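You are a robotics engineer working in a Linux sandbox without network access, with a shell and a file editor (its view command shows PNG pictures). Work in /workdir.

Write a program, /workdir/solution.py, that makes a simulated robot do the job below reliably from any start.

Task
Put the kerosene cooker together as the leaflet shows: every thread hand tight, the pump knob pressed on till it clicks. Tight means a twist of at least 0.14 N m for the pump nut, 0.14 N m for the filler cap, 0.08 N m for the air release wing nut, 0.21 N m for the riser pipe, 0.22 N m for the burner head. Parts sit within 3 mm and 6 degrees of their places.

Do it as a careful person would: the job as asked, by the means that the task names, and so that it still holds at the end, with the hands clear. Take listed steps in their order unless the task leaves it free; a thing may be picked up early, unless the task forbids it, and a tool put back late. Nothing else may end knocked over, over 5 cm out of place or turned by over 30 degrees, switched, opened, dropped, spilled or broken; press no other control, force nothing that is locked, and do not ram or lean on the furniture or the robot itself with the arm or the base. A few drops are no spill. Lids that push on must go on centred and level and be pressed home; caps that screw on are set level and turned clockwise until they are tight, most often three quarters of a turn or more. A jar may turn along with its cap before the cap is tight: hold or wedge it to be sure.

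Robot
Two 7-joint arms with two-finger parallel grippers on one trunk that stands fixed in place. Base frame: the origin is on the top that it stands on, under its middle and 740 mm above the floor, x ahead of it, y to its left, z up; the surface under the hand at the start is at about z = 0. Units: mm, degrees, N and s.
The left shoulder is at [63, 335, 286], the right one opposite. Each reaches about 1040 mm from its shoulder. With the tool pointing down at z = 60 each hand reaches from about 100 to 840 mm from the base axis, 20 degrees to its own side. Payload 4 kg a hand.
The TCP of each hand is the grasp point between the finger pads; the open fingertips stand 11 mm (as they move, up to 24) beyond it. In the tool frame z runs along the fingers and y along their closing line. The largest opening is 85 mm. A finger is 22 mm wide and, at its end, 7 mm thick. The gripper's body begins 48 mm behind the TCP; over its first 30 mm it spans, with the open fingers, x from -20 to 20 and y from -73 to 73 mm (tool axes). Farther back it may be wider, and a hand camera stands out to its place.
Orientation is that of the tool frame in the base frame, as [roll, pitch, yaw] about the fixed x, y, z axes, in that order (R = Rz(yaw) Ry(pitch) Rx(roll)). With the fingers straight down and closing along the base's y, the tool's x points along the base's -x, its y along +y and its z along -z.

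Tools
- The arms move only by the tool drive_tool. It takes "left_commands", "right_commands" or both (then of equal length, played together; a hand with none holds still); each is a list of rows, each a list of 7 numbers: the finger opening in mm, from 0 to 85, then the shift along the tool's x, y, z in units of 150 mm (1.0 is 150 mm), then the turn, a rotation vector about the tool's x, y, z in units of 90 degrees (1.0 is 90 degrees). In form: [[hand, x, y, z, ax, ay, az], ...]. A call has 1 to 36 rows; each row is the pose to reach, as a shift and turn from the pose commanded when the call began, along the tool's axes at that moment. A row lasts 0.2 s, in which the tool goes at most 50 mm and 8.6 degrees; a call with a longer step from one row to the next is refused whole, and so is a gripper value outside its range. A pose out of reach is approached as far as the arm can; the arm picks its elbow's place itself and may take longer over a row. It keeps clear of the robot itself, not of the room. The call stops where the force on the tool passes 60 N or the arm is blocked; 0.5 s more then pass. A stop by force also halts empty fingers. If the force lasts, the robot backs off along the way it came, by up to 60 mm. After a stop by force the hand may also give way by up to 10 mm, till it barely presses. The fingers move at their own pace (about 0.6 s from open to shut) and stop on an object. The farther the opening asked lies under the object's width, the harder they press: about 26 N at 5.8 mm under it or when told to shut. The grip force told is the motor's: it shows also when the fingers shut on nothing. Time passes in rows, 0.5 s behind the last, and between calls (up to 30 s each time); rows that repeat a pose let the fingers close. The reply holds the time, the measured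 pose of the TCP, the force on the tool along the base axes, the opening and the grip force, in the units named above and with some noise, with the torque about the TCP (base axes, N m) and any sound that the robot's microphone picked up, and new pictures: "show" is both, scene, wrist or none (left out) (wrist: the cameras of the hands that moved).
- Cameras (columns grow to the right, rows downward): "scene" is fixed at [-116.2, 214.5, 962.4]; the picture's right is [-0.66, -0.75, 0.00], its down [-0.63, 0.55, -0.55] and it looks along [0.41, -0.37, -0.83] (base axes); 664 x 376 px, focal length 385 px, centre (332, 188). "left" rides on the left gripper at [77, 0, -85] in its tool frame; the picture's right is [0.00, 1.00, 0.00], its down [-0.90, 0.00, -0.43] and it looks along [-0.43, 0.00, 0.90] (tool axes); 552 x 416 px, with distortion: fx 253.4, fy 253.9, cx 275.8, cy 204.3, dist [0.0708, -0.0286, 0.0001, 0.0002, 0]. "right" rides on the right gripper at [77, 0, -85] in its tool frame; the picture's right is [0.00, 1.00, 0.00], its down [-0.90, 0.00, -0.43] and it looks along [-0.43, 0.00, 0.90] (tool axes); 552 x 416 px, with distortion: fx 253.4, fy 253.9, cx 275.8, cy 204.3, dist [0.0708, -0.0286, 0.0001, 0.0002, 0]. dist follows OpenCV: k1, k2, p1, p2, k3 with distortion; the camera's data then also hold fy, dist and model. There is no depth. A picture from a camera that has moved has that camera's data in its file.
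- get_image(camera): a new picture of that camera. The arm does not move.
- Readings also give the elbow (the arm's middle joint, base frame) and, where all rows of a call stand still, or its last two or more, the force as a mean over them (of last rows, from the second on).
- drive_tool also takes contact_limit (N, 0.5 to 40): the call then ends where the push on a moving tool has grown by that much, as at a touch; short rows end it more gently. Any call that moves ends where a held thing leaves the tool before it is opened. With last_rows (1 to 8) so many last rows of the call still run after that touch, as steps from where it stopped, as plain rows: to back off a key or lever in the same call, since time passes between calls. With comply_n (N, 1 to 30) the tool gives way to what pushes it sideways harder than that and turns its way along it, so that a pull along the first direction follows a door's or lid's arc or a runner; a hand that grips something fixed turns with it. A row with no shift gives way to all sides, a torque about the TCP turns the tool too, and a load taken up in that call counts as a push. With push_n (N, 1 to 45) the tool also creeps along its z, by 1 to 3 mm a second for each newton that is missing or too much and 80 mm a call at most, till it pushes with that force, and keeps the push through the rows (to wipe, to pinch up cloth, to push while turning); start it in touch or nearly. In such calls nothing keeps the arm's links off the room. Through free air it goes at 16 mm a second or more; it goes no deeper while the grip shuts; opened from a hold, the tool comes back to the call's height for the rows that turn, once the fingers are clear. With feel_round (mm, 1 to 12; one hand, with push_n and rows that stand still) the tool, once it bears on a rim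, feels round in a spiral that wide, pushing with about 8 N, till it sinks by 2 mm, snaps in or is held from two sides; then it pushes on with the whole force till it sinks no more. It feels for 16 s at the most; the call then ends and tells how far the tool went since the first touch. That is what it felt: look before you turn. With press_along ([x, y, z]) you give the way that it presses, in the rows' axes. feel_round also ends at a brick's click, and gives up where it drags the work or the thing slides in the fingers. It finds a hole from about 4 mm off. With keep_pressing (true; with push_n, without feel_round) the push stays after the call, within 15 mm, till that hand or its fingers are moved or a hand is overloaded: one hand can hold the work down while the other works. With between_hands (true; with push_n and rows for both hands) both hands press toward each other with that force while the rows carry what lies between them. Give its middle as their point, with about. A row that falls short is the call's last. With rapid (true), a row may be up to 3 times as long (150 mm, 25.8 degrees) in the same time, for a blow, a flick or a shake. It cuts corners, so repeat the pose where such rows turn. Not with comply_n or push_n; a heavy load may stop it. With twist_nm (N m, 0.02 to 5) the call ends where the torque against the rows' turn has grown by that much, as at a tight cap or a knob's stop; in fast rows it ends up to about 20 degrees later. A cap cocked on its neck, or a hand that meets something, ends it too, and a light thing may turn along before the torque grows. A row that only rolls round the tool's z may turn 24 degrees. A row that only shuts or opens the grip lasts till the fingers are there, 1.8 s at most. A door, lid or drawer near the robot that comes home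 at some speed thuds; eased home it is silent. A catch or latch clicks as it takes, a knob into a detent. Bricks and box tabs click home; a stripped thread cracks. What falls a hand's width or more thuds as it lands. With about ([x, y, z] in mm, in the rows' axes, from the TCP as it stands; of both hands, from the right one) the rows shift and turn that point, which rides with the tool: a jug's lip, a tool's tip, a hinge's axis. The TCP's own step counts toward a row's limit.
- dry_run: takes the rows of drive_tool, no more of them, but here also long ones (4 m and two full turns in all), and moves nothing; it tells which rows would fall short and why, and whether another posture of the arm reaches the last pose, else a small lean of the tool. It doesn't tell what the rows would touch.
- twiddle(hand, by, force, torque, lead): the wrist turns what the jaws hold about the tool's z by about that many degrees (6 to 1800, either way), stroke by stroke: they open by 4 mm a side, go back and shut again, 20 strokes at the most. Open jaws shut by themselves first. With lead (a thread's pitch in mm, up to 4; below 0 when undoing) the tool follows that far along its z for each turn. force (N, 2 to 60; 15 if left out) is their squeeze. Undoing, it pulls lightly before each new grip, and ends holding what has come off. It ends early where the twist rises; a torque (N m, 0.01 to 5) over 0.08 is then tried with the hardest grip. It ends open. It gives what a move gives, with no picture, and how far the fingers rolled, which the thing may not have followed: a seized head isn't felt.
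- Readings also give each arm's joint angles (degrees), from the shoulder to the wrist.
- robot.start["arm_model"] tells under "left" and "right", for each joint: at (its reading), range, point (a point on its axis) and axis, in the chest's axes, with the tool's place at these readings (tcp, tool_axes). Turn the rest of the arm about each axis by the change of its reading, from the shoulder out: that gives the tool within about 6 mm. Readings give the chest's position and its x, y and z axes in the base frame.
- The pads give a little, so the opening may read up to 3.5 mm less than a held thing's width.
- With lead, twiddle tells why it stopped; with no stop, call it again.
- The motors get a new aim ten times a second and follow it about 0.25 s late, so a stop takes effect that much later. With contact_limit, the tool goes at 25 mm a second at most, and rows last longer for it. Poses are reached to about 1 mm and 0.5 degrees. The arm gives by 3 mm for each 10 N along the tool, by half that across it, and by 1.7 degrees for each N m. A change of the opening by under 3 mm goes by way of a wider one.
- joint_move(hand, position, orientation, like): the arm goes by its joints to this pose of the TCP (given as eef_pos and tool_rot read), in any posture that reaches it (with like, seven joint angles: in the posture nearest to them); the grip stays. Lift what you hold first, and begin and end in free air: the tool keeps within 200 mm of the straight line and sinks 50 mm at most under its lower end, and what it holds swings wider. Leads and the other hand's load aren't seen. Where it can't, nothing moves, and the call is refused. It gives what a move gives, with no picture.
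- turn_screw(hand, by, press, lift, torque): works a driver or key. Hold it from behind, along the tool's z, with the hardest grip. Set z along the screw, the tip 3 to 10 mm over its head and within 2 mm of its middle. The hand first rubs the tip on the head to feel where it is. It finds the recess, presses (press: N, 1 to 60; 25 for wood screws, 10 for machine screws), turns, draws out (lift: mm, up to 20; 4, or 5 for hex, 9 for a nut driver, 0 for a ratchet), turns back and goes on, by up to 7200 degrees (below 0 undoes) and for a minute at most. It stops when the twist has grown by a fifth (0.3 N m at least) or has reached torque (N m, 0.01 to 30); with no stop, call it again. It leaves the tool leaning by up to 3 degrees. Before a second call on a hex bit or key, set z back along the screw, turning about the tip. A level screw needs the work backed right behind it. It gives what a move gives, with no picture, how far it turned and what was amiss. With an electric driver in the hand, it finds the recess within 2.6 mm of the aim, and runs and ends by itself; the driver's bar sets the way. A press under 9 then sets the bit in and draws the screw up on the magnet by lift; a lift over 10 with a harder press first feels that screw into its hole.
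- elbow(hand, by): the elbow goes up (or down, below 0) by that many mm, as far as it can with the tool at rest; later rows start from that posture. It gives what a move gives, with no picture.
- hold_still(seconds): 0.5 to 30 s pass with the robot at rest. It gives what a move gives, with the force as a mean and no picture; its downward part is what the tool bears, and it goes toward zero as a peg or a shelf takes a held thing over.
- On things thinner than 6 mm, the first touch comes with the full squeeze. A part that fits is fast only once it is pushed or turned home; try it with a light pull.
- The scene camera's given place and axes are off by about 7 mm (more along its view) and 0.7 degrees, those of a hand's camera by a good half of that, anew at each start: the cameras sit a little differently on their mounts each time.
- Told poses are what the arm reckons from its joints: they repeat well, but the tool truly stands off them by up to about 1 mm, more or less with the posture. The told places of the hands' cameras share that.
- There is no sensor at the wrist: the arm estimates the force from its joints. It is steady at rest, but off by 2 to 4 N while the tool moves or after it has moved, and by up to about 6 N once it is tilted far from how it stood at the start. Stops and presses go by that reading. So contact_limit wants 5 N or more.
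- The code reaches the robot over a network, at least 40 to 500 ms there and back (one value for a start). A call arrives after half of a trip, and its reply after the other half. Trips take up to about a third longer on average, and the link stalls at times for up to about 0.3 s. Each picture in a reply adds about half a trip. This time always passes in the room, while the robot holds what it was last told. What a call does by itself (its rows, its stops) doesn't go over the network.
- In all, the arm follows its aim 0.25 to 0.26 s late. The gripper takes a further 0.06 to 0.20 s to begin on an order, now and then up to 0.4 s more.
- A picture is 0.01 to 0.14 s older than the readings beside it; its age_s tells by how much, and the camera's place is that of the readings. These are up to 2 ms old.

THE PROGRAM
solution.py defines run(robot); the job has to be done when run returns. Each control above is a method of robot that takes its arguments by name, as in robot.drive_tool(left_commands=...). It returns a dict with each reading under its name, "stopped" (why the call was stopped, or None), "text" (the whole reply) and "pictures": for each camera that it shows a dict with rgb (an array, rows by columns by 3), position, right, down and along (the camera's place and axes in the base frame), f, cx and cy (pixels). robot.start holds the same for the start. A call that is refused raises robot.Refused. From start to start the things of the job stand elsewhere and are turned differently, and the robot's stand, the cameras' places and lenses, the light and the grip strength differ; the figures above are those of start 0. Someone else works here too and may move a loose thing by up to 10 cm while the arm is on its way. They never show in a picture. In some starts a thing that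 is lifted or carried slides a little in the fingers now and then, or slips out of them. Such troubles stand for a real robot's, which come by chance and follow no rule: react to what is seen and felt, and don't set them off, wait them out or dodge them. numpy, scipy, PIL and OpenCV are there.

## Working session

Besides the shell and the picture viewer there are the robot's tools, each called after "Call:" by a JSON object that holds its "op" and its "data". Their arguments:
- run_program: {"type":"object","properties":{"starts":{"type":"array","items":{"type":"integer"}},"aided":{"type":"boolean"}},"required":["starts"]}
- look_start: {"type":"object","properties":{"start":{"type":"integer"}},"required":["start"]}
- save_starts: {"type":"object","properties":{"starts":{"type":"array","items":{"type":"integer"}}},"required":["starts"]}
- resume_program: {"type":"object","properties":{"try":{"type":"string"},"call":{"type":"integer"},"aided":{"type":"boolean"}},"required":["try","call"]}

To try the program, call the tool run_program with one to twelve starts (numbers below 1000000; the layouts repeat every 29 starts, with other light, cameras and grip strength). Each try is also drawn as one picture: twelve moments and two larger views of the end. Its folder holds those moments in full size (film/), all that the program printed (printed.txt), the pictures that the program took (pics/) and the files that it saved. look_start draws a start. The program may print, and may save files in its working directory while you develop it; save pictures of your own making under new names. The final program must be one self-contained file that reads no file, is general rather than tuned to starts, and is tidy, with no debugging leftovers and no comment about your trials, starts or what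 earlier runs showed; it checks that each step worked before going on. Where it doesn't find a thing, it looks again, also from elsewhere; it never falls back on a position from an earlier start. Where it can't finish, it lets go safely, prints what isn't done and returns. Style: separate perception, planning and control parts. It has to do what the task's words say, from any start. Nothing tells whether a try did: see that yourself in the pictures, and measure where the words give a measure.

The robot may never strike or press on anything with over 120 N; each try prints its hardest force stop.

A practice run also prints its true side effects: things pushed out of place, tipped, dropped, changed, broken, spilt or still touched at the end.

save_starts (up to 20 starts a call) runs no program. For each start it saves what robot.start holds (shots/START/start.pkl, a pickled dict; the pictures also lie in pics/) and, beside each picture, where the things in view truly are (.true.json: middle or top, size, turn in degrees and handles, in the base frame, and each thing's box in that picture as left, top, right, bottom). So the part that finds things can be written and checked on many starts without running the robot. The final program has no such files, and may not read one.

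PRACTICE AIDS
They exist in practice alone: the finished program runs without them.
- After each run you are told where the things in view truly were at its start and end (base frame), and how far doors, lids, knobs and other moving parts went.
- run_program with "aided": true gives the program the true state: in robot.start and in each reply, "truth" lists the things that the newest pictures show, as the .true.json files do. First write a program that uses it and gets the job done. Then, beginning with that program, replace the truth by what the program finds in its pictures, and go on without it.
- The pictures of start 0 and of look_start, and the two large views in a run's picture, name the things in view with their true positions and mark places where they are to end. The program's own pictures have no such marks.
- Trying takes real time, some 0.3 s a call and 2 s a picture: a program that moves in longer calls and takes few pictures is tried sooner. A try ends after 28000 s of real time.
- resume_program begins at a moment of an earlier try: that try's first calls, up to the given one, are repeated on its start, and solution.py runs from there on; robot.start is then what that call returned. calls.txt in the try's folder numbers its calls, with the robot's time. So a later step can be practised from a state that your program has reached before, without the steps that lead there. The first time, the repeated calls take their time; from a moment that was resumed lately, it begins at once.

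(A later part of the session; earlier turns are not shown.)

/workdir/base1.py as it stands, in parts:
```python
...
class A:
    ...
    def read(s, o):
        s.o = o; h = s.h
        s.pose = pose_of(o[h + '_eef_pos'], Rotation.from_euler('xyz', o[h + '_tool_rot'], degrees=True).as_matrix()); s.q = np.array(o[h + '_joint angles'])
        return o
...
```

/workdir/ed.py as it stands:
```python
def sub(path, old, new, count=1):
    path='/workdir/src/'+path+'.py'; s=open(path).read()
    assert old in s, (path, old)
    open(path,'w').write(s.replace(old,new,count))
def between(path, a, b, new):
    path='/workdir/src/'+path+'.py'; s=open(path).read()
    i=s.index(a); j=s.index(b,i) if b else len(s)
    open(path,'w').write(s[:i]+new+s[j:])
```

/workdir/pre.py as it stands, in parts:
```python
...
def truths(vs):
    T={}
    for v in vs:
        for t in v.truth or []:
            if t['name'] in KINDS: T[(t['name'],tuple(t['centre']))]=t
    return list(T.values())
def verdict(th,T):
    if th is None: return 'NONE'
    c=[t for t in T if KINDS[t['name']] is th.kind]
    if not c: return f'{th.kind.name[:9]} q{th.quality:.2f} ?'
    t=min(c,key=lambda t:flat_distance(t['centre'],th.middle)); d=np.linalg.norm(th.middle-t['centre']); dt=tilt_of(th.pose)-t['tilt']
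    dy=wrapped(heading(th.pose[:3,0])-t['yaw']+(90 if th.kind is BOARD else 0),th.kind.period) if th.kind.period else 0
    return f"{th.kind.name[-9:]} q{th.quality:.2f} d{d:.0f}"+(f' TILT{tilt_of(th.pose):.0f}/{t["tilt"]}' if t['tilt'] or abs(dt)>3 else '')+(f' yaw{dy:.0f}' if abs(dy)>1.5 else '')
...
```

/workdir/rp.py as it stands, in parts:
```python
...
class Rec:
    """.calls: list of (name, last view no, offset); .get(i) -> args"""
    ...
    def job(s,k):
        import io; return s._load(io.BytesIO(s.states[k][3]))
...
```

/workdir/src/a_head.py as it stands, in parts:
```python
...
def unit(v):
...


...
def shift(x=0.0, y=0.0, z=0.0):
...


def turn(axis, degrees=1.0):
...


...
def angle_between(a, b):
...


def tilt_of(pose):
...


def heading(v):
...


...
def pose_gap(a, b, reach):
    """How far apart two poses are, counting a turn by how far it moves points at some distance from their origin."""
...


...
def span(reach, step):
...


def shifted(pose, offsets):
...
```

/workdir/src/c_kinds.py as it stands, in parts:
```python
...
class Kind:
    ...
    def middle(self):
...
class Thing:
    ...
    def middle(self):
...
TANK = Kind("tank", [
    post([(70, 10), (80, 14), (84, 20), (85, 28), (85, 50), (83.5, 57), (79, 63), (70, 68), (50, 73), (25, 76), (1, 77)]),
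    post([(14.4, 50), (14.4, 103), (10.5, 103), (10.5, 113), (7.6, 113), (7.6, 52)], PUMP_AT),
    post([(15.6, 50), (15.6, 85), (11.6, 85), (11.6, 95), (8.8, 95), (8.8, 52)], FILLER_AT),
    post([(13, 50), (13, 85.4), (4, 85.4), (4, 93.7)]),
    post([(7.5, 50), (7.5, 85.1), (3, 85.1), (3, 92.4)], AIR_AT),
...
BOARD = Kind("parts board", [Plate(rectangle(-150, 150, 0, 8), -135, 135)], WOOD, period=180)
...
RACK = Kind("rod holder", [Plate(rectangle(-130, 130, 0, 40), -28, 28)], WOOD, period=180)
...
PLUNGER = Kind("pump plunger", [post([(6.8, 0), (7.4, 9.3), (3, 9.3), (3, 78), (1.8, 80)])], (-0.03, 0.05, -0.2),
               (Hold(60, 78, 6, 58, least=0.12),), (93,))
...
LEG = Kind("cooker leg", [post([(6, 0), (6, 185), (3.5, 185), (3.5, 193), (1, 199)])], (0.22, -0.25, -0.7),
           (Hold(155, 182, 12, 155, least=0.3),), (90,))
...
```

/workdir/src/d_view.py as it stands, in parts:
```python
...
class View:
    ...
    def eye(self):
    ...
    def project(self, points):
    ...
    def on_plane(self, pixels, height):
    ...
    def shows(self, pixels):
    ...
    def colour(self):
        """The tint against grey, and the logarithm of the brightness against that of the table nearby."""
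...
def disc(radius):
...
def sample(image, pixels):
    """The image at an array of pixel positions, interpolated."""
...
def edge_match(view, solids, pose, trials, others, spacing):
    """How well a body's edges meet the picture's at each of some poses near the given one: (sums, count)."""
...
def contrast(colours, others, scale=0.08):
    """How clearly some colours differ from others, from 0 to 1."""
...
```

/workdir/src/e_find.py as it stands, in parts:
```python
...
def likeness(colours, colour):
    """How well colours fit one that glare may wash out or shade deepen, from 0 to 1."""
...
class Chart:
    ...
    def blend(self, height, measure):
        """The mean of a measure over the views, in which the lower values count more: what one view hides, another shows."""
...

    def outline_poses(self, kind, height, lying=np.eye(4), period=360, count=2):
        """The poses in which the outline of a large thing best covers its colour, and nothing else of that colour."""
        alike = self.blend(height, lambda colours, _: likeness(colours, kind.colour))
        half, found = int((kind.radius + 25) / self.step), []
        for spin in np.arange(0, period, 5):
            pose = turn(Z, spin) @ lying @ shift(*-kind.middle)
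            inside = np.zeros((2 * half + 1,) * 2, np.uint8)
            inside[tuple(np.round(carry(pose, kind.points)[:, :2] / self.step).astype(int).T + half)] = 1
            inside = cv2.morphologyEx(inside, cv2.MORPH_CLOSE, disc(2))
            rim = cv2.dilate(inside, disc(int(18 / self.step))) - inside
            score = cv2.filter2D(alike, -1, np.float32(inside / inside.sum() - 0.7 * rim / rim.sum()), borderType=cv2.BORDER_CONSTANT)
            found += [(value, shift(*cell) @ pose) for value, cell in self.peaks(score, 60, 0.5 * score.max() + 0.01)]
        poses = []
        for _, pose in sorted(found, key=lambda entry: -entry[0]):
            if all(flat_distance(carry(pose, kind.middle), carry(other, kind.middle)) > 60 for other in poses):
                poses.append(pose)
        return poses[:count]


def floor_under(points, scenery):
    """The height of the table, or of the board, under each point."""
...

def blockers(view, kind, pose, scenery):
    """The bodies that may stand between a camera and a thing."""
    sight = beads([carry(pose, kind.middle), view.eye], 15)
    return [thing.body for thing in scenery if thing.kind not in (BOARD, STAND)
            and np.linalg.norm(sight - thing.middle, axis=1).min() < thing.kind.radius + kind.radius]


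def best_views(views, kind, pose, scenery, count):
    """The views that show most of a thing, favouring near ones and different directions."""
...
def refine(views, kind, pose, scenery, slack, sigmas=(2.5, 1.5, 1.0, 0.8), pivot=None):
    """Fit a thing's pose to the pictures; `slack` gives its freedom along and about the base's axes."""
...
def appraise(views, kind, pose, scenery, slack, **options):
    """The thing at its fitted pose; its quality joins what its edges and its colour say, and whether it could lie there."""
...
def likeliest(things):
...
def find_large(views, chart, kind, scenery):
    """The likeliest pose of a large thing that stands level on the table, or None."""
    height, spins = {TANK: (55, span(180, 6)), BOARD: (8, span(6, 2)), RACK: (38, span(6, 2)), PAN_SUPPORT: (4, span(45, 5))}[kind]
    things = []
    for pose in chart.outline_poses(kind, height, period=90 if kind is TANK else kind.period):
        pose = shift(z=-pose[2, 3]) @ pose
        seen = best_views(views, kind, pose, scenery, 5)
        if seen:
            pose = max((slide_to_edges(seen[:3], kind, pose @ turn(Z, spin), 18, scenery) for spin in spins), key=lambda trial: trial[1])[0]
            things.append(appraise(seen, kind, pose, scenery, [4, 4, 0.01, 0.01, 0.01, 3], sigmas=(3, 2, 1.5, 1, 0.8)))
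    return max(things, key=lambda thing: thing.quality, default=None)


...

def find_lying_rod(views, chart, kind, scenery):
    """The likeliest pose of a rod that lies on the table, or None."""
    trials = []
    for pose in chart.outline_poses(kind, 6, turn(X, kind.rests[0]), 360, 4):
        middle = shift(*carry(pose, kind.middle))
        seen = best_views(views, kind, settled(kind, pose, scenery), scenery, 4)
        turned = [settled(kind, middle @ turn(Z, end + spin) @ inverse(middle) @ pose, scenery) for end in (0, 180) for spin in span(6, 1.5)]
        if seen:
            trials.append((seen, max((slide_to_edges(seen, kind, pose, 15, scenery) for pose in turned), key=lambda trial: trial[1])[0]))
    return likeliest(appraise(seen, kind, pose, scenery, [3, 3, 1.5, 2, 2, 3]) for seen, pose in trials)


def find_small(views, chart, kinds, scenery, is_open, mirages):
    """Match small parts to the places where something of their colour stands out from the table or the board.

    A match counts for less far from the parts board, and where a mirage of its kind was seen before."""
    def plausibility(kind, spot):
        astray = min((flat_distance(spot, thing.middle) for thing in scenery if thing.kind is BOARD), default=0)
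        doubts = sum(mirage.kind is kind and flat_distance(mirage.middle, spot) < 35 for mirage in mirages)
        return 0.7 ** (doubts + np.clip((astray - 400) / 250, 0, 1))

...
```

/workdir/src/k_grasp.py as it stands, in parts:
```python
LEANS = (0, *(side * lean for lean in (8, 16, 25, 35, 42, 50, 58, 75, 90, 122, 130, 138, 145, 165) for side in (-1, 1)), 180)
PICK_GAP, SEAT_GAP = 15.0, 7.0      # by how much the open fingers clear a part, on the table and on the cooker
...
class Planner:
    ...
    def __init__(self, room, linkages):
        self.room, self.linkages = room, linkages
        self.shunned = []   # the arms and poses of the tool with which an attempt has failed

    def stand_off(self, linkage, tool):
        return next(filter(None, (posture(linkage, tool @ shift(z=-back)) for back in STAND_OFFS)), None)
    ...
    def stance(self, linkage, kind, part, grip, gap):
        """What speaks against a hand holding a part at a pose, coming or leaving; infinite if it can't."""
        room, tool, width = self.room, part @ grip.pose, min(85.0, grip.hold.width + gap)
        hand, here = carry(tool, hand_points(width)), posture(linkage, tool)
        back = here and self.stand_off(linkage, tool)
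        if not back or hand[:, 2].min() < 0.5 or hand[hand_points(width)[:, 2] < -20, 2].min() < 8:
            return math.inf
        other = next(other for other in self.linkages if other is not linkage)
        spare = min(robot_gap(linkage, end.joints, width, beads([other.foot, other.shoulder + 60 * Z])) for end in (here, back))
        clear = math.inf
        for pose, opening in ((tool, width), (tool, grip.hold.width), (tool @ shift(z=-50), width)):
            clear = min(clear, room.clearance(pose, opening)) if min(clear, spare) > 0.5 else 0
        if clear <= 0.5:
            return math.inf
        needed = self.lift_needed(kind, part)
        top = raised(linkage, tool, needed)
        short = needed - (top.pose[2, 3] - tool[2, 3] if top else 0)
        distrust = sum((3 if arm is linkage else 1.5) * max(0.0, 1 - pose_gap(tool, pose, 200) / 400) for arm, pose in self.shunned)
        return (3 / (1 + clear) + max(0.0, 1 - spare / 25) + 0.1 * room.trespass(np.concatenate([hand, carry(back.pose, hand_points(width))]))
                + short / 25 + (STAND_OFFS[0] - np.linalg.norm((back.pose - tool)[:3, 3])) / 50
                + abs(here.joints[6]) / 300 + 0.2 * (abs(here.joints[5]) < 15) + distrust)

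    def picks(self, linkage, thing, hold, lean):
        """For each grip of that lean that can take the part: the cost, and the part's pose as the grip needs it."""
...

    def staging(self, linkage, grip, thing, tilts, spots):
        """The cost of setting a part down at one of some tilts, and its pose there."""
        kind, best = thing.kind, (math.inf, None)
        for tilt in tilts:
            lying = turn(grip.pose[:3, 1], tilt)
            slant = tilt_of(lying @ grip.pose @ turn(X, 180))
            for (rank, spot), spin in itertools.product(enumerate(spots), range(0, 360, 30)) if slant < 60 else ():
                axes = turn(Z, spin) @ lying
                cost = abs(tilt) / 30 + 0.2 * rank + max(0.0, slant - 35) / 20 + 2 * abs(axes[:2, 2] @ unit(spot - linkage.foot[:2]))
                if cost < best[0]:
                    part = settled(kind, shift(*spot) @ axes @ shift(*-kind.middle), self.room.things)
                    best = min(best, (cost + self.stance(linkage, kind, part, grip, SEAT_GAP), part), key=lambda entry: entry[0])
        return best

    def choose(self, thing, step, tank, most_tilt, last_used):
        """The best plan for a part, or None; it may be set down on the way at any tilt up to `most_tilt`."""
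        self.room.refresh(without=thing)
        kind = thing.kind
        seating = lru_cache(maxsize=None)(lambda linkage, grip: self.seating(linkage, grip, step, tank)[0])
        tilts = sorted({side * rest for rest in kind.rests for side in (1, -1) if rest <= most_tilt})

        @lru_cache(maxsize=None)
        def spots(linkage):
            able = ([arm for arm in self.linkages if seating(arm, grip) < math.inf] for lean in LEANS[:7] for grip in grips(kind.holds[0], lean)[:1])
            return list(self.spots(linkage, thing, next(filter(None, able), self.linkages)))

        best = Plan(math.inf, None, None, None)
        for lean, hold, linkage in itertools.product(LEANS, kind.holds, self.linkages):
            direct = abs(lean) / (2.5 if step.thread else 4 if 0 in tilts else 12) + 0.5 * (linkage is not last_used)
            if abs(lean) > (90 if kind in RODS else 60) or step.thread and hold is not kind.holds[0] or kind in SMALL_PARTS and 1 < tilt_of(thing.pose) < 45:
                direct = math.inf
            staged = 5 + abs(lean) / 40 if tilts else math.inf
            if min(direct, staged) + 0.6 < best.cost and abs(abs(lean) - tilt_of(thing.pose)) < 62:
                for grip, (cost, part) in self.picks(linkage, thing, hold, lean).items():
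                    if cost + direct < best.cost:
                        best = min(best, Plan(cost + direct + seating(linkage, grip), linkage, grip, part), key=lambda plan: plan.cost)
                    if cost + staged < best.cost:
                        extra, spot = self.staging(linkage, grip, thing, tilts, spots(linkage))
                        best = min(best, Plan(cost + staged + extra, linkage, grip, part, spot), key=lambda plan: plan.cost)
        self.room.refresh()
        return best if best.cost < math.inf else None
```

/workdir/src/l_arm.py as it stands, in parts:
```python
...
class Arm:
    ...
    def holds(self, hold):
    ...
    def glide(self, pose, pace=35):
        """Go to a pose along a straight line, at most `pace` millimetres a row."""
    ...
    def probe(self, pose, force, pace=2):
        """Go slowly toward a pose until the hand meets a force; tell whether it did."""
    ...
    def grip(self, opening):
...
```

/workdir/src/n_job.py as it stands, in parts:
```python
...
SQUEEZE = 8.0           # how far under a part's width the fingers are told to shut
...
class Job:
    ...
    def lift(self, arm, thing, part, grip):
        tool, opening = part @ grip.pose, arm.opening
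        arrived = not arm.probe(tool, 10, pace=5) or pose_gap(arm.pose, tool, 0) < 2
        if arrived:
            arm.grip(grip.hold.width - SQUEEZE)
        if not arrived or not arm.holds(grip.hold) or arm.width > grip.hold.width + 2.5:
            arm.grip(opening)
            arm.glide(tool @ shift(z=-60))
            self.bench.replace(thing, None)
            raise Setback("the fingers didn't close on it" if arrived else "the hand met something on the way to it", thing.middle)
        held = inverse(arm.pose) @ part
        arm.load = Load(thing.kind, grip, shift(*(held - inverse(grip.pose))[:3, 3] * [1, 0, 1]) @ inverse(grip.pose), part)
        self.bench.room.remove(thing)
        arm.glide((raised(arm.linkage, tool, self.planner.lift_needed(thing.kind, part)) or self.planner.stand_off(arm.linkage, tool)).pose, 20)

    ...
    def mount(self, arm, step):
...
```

```bash
cd /workdir; python - <<'E'
from ed import *
# A: hands may come a little nearer to the arms' feet
sub('k_grasp',"if min(clear, spare) > 0.5 else 0","if clear > 0.5 and spare > -12 else 0")
# B: look one grip ahead when a part is laid down
sub('k_grasp','''    def staging(self, linkage, grip, thing, tilts, spots):
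        """The cost of setting a part down at one of some tilts, and its pose there."""
''','''    def outlook(self, thing):
        """How much harder than usual it will be to take a lying part with a grip that can raise it."""
        key = thing.pose.round(1).tobytes()
        if key not in self.outlooks:
            lean = min(LEANS, key=lambda lean: abs(tilt_of(thing.pose) - 40 - lean))
            costs = [cost for linkage in self.linkages for side in (1, -1)
                     for cost, _ in self.picks(linkage, thing, thing.kind.holds[0], side * lean).values()]
            self.outlooks[key] = np.clip(min(costs, default=math.inf) - 4, 0, 15)
        return self.outlooks[key]

    def staging(self, linkage, grip, thing, tilts, spots):
        """The cost of setting a part down at one of some tilts, and its pose there."""
''')
sub('k_grasp','''                    best = min(best, (cost + self.stance(linkage, kind, part, grip, SEAT_GAP), part), key=lambda entry: entry[0])
''','''                    cost += self.stance(linkage, kind, part, grip, SEAT_GAP)
                    if tilt and cost < best[0]:
                        cost += self.outlook(Thing(kind, part))
                    best = min(best, (cost, part), key=lambda entry: entry[0])
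''')
sub('k_grasp',"has failed\n","has failed\n        self.outlooks = {}\n")
sub('k_grasp',"        kind = thing.kind\n        seating =","        kind, self.outlooks = thing.kind, {}\n        seating =")
# C: touch down for flat things
sub('n_job','''        arrived = not arm.probe(tool, 10, pace=5) or pose_gap(arm.pose, tool, 0) < 2
        if arrived:
            arm.grip(grip.hold.width - SQUEEZE)
''','''        arrived = not arm.probe(tool, 10, pace=5) or pose_gap(arm.pose, tool, 0) < 2
        if arrived and lies_flat(thing, self.bench.room.things):
            arm.probe(shift(z=-7) @ tool, 5, pace=1)
            arm.glide(shift(z=0.5) @ arm.aim)
        if arrived:
            arm.grip(grip.hold.width - SQUEEZE)
''')
sub('e_find','def blockers(','''def lies_flat(thing, scenery):
    """Whether a thing is so low that only fingertips that touch the ground can catch it."""
    return (thing.points[:, 2] - floor_under(thing.points, scenery)).max() < 5


def blockers(''')
# D: rods in any pose
between('e_find','def find_lying_rod','def find_small','''class RodSighting:
    """Where in space the views agree on something slender of a rod's colour."""

    def __init__(self, views, kind):
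        self.kind, self.maps = kind, {}
        for view in views:
            around = (cv2.medianBlur(np.uint8(np.clip(view.colour * 80 + 128, 0, 255)), 41) - 127.5) / 80
            self.maps[view] = np.float32(likeness(view.colour, kind.colour) * contrast(view.colour, around, (0.16, 0.16, 0.4)) * (view.open > 0))

    def agreement(self, points):
        total, weight = np.zeros((2, *points.shape[:-1]))
        for view, image in self.maps.items():
            steep = np.linalg.norm(points[..., :2] - view.eye[:2], axis=-1) < 2 * (view.eye[2] - points[..., 2])
            pixels = view.project(points[steep])
            total[steep] += np.sqrt(sample(image, pixels))
            weight[steep] += view.shows(pixels)
        return (total / (weight + 0.7)) ** 2

    def seeds(self, is_wanted):
        """Points on lines of sight to the colour, each where the other views bear it out best."""
        found = []
        for view, image in self.maps.items():
            tops = np.argwhere((image == cv2.dilate(image, disc(4))) & (image > 0.3))
            tops = tops[np.argsort(-image[tuple(tops.T)])[:200], ::-1]
            rays = np.stack([view.on_plane(tops, height) for height in np.arange(3, min(self.kind.height + 40, view.eye[2] - 30), 3)], 1)
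            found.append(rays[np.arange(len(rays)), self.agreement(rays).argmax(1)])
        points = np.concatenate(found)
        points = points[is_wanted(points)]
        points = points[np.argsort(-self.agreement(points))]
        return points[np.sort(np.unique(np.round(points / 8), axis=0, return_index=True)[1])[:250]]

    def lines(self, is_wanted, count):
        """The middles and directions of the best stretches of a rod's length."""
        seeds, length = self.seeds(is_wanted), self.kind.height
        a, b = np.nonzero(np.triu(np.abs(cdist(seeds, seeds) / length - 0.65) < 0.35))
        ways = unit(seeds[b] - seeds[a])
        points = (seeds[a] + seeds[b])[:, None] / 2 + span(0.85 * length, length / 14)[:, None] * ways[:, None]
        scores = np.where(points[..., 2] < -3, -1, self.agreement(points) * is_wanted(points))
        scores = ndimage.uniform_filter1d(scores, 15, axis=1, mode="constant")
        for _ in range(count):
            if scores.max(initial=0) > 0.08:
                best = np.unravel_index(np.argmax(scores), scores.shape)
                scores[np.linalg.norm(points - points[best], axis=-1) < 0.3 * length] = 0
                yield points[best], ways[best[0]]


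def find_stray_rod(views, kind, middle, radius, scenery):
    """The likeliest pose of a rod that stands, lies or leans within a radius of a point, other than the known ones; or None."""
    known = cKDTree(np.concatenate([thing.points for thing in scenery if thing.kind not in (BOARD, RACK) and thing.quality > 0]))

    def is_wanted(points):
        return (np.linalg.norm(points[..., :2] - middle[:2], axis=-1) < radius) & (known.query(points, distance_upper_bound=6)[0] > 6)

    things = []
    for (centre, way), end in itertools.product(RodSighting(views, kind).lines(is_wanted, 3), (1, -1)):
        pose = shift(*centre) @ turn(Z, heading(end * way)) @ turn(Y, angle_between(end * way, Z)) @ shift(*-kind.middle)
        seen = best_views(views, kind, pose, scenery, 4)
        if seen and tilt_of(pose) < 150:
            pose = refine(seen, kind, pose, scenery, [3] * 6, (4, 2.5, 1.5))[0]
            things.append(appraise(seen, kind, slide_along(seen, kind, pose, scenery), scenery, [2] * 6))
    return likeliest(things)


def slide_along(views, kind, pose, scenery):
    """The pose of a rod, shifted along its axis to where its ends fit best."""
    trials = shifted(pose, np.outer(span(0.15 * kind.height, 1), pose[:3, 2]))
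    return trials[np.argmax(sum(edge_match(view, kind.solids, pose, trials, blockers(view, kind, pose, scenery), 1.5)[0] for view in views))]


''')
between('e_find','    def outline_poses','            inside = np.zeros','''    def outline_poses(self, kind, height, period):
        """The two poses in which the outline of a large thing best covers its colour, and nothing else of that colour."""
        alike = self.blend(height, lambda colours, _: likeness(colours, kind.colour))
        half, found = int((kind.radius + 25) / self.step), []
        for spin in np.arange(0, period, 5):
            pose = turn(Z, spin)
''')
sub('e_find',"        return poses[:count]","        return poses[:2]")
sub('e_find','''period=90 if kind is TANK else kind.period):
        pose = shift(z=-pose[2, 3]) @ pose
''','''90 if kind is TANK else kind.period):
''')
E
grep -n "def outline_poses" -A20 src/e_find.py | head -24
cat > t3.py <<'E'
exec(open('rp.py').read())
def test(run,state,kind,nos,mid,rad):
    R=Rec(run); job=R.job(state); b=job.bench
    views=[R.view(n,b.arms[R.raw[n][2]=='right'].lens.mount.tolist(),b.arms[R.raw[n][2]=='right'].lens.table.tolist()) for n in nos]
    t0=time.time(); t=find_stray_rod(views,kind,np.array(mid,float),rad,b.room.things); T=truths(views)
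    print(run,nos,kind.name,t and (round(t.quality,2),t.edges,t.middle.round(1),round(tilt_of(t.pose),1)),t and verdict(t,T),'%.1fs'%(time.time()-t0)); return views,t
if __name__=='__main__':
    test('020_start5',11,LEG,range(28,30),(220,-130,0),250)
    test('020_start5',13,LEG,range(55,57),(278,-127,0),250)
    test('020_start5',13,LEG,range(55,62),(278,-127,0),430)
    test('020_start5',13,LEG,range(55,74),(360,-127,0),750)
    test('020_start11',1,PLUNGER,range(25,27),(143,-153,0),190)
    test('020_start11',1,PLUNGER,range(25,32),(143,-153,0),370)
    test('020_start11',1,PLUNGER,range(25,44),(343,-153,0),700)
    test('020_start6',1,PLUNGER,range(80,82),(220,9,0),190)
    test('020_start6',1,PLUNGER,range(80,87),(220,9,0),370)
    test('020_start6',1,LEG,range(0,22),(220,9,0),750)
    test('020_start6',1,PLUNGER,range(0,22),(220,9,0),750)
E
python t3.py; grep -n "== pump plunger" -A40 runs/020_start6/log.txt | grep -v "followed\|went" | cut -c1-190 | tail -24
```

```text
47:    def outline_poses(self, kind, height, period):
48-        """The two poses in which the outline of a large thing best covers its colour, and nothing else of that colour."""
49-        alike = self.blend(height, lambda colours, _: likeness(colours, kind.colour))
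50-        half, found = int((kind.radius + 25) / self.step), []
51-        for spin in np.arange(0, period, 5):
52-            pose = turn(Z, spin)
53-            inside = np.zeros((2 * half + 1,) * 2, np.uint8)
54-            inside[tuple(np.round(carry(pose, kind.points)[:, :2] / self.step).astype(int).T + half)] = 1
55-            inside = cv2.morphologyEx(inside, cv2.MORPH_CLOSE, disc(2))
56-            rim = cv2.dilate(inside, disc(int(18 / self.step))) - inside
57-            score = cv2.filter2D(alike, -1, np.float32(inside / inside.sum() - 0.7 * rim / rim.sum()), borderType=cv2.BORDER_CONSTANT)
58-            found += [(value, shift(*cell) @ pose) for value, cell in self.peaks(score, 60, 0.5 * score.max() + 0.01)]
59-        poses = []
60-        for _, pose in sorted(found, key=lambda entry: -entry[0]):
61-            if all(flat_distance(carry(pose, kind.middle), carry(other, kind.middle)) > 60 for other in poses):
62-                poses.append(pose)
63-        return poses[:2]
64-
65-
66-def floor_under(points, scenery):
67-    """The height of the table, or of the board, under each point."""
020_start5 range(28, 30) cooker leg (np.float64(0.38), 329, array([ 222.1, -133. ,  110.4]), 3.5) ooker leg q0.38 d11 TILT3/0 0.4s
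020_start5 range(55, 57) cooker leg (np.float64(0.63), 120, array([ 218.2, -132. ,  108.7]), 5.1) ooker leg q0.63 d9 TILT5/0 0.3s
020_start5 range(55, 62) cooker leg (np.float64(0.72), 507, array([ 221. , -130.2,  100.1]), 0.2) ooker leg q0.72 d0 0.9s
020_start5 range(55, 74) cooker leg (np.float64(0.72), 507, array([ 221. , -130.2,  100.1]), 0.2) ooker leg q0.72 d0 1.5s
020_start11 range(25, 27) pump plunger (0.45, 150, array([ 60.7, -32.2,  79.8]), 49.2) p plunger q0.45 d146 TILT49/0 0.3s
020_start11 range(25, 32) pump plunger (0.32, 247, array([390.6, -55.5,  11.4]), 95.6) p plunger q0.32 d275 TILT96/0 0.9s
020_start11 range(25, 44) pump plunger (0.3, 230, array([413.1, 124.3,  11.5]), 81.5) p plunger q0.30 d393 TILT81/0 1.8s
020_start6 range(80, 82) pump plunger (np.float64(0.25), 158, array([392.3,   6.3,  97.9]), 39.9) p plunger q0.25 d195 TILT40/94 0.3s
020_start6 range(80, 87) pump plunger (np.float64(0.48), 264, array([35.8, -3.4, 33.8]), 41.7) p plunger q0.48 d187 TILT42/94 0.8s
020_start6 range(0, 22) cooker leg (np.float64(0.24), 274, array([-95.1,   8.1, 122.9]), 142.4) ooker leg q0.24 d274 TILT142/0 1.8s
020_start6 range(0, 22) pump plunger (0.3, 239, array([494.2, 199.6,  14.2]), 88.7) p plunger q0.30 d373 TILT89/0 1.9s
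179: 715.6 #220 == pump plunger cpu 95 mem 425 21:21:05
180- 715.6 #220   plan ('L', np.float64(1.4), 'lean 8', None) 0.7s
182- 731.6 #224   find_again v78 p plunger q0.40 n46 [167.2  22.9  46. ] t0.9 moved [ 0.5 -0.1 -0. ] [([167.0, 23.0, 46.0], 0)] 0.0s
184- 733.9 #226   find_again v79 p plunger q0.48 n102 [167.2  22.9  46. ] t0.7 moved [ 0.1  0.1 -0. ] [([167.0, 23.0, 46.0], 0)] 0.1s
186- 736.6 #227   probe 10 False left 0.6 part  [0.7, -0.1, 1.6]
187- 740.9 #229   lifted 6.0 34.8 [10.  -0.  82.7]
189- 742.2 #230   FORCED DROP [212.1 -40.9 300. ]
190- 744.1 #231 HEARD thud
191- 746.2 #233 SETBACK it slipped out of the fingers [212.2 -41.8 299.9] call<drive<grip<_drop<mount
192- 748.3 #235   find_cooker v80 q0.74 n247 d[0.8 0.5 0. ] at [ 278.  -134.4    0. ] 158.3 [([278.0, -135.0, 57.0], 0, 158.0)] 0.0s
193- 748.3 #235   find_on_cooker v80 p plunger q0.10 n63 [ 227.6 -114.4  118.1] t0.3 d[-0.1 -0.   0. ] [([220.0, 9.0, 6.0], 94)] 0.1s
196- 761.3 #239   find_cooker v81 q0.61 n521 d[ 0.5 -0.1  0. ] at [ 278.6 -134.5    0.1] 158.4 [([278.0, -135.0, 57.0], 0, 158.0)] 0.1s
197- 761.3 #239   find_on_cooker v81 p plunger q0.09 n134 [ 228.5 -114.4  118. ] t0.2 d[ 0.1  0.  -0. ] [([220.0, 9.0, 6.0], 94)] 0.1s
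199- 769.3 #241   find_cooker v82 q0.65 n554 d[-0.2  0.1 -0. ] at [ 278.4 -134.4    0. ] 158.5 [([278.0, -135.0, 57.0], 0, 158.0)] 0.0s
200- 769.3 #241   find_on_cooker v82 p plunger q0.09 n207 [ 228.4 -114.6  118. ] t0.2 d[ 0.2 -0.  -0. ] [([220.0, 9.0, 6.0], 94)] 0.1s
202- 783.3 #243   find_cooker v83 q0.62 n545 d[ 0.3 -0.1 -0.1] at [ 278.7 -134.5   -0. ] 158.4 [([278.0, -135.0, 57.0], 0, 158.0)] 0.1s
203- 783.3 #243   find_on_cooker v83 p plunger q0.09 n271 [ 228.3 -114.3  117.9] t0.5 d[-0.   0.  -0.1] [([220.0, 9.0, 6.0], 94)] 0.2s
204- 783.3 #243 SEARCH pump plunger [212.2 -41.8 299.9]
207- 794.2 #247   large od holder q0.55 n565 [172.8 112.1  20. ] t0.0 0.3s
208- 794.2 #247   rods ['ooker leg q0.00 n0 [169.8  60.2 105.5] t0.0', 'ooker leg q0.00 n0 [175.8 164.  105.5] t0.0', 'ooker leg q0.00 n0 [178.8 216.  105.5] t0.0']
209- 794.2 #247   lying p plunger q0.23 n53 [370.3 137.3   5.6] t92.0 0.9s
216- 843.0 #258   large od holder q0.68 n1162 [173.3 126.7  20. ] t0.0 0.6s
217- 843.0 #258   rods ['ooker leg q0.49 n285 [170.   75.6 105.5] t0.7', 'ooker leg q0.44 n184 [173.2 127.  105.5] t0.4', 'ooker leg q0.39 n161 [176.3 179.3 105.5] t0.5', 'ooker leg q0.00 n0
218- 843.0 #258   lying p plunger q0.40 n187 [-25.9 -24.8   5.7] t93.6 1.2s
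```

```bash
cd /workdir; ls; wc -l src/*.py; cat build.sh; cat devcfg.json
```

```text
base1.py
build.sh
c1.py
c1_018_start14.pkl
c1_018_start18.pkl
c1_018_start3.pkl
c1_019_start0.pkl
c1_019_start1.pkl
c1_019_start16.pkl
c1_019_start21.pkl
c1_019_start25.pkl
c1_019_start3.pkl
c1_019_start4.pkl
c1_019_start7.pkl
c1_019_start9.pkl
c1_020_start1.pkl
c1_020_start10.pkl
c1_020_start11.pkl
c1_020_start12.pkl
c1_020_start16.pkl
c1_020_start17.pkl
c1_020_start2.pkl
c1_020_start25.pkl
c1_020_start5.pkl
c1_020_start6.pkl
c1_020_start7.pkl
c1_020_start8.pkl
c1a.log
c1b.log
c2.py
c3.py
c4.py
c5.py
c6.py
cam.py
dev.py
devcfg.json
e1.py
e10.py
e2.py
e3.py
e4.py
e5.py
e6.py
e7.py
e8.py
e9.py
ed.py
ed1.py
ed2.py
exp.py
f1.py
f2.py
g1.py
g10.py
g11.py
g12.py
g2.py
g3.py
g4.py
g5.py
g6.py
g7.py
g8.py
g9.py
h1.py
h2.py
h3.py
h4.py
h5.py
h6.py
h7.py
h8.py
mon.sh
mont.py
old
p1.py
p10.py
p2.py
p3.py
p4.py
p5.py
p6.py
p7.py
p8.py
p9.py
pics
plib.py
pre.py
q1.py
q2.py
q3.py
r1.py
r2.py
r3.py
r4.py
r5.py
r6.py
r7.py
r8.py
rp.py
runs
shots
solution.py
src
start0
t1.png
t1.py
t2.py
t3.py
t4.py
t5.py
t6.py
t7.py
t8.py
tab.py
tankdims.py
tk.py
tmp
trace.py
watch.sh
   119 src/a_head.py
   148 src/b_shapes.py
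    42 src/c_hand.py
   166 src/c_kinds.py
   216 src/d_view.py
    27 src/e_calib.py
   449 src/e_find.py
    46 src/f_kin.py
    95 src/g_room.py
   129 src/i_route.py
    37 src/j_survey.py
   197 src/k_grasp.py
   141 src/l_arm.py
   249 src/m_bench.py
   332 src/n_job.py
  2393 total
#!/bin/bash
# usage: build.sh [extra files]
cd /workdir
cat src/a_head.py src/b_shapes.py src/c_hand.py src/c_kinds.py src/d_view.py src/e_calib.py src/e_find.py src/f_kin.py src/g_room.py src/i_route.py src/j_survey.py src/k_grasp.py src/l_arm.py src/m_bench.py src/n_job.py "$@" > solution.py
python -c "import ast;ast.parse(open('solution.py').read())" && wc -l solution.py
{"all":{"time":2100,"setbacks":12},
"5":{"steps":[11,12,13,14,15],"drop":{"11":[0.2,330],"13":[0.5,380],"15":[0.05,150]}},
"6":{"steps":[0,1,2,3],"drop":{"0":[0.3,250],"1":[0.4,300],"2":[0.3,300],"3":[0.2,300]}},
"10":{"steps":[0,6,7,8,9,10],"drop":{"6":[0.3,300],"7":[0.3,300],"8":[0.3,300],"9":[0.3,300],"10":[0.3,300]}},
"11":{"steps":[1,4,5,11,12,13,14,15],"drop":{"1":[0.1,250],"4":[0.3,300],"5":[0.3,300],"14":[0.3,335]}}}
```

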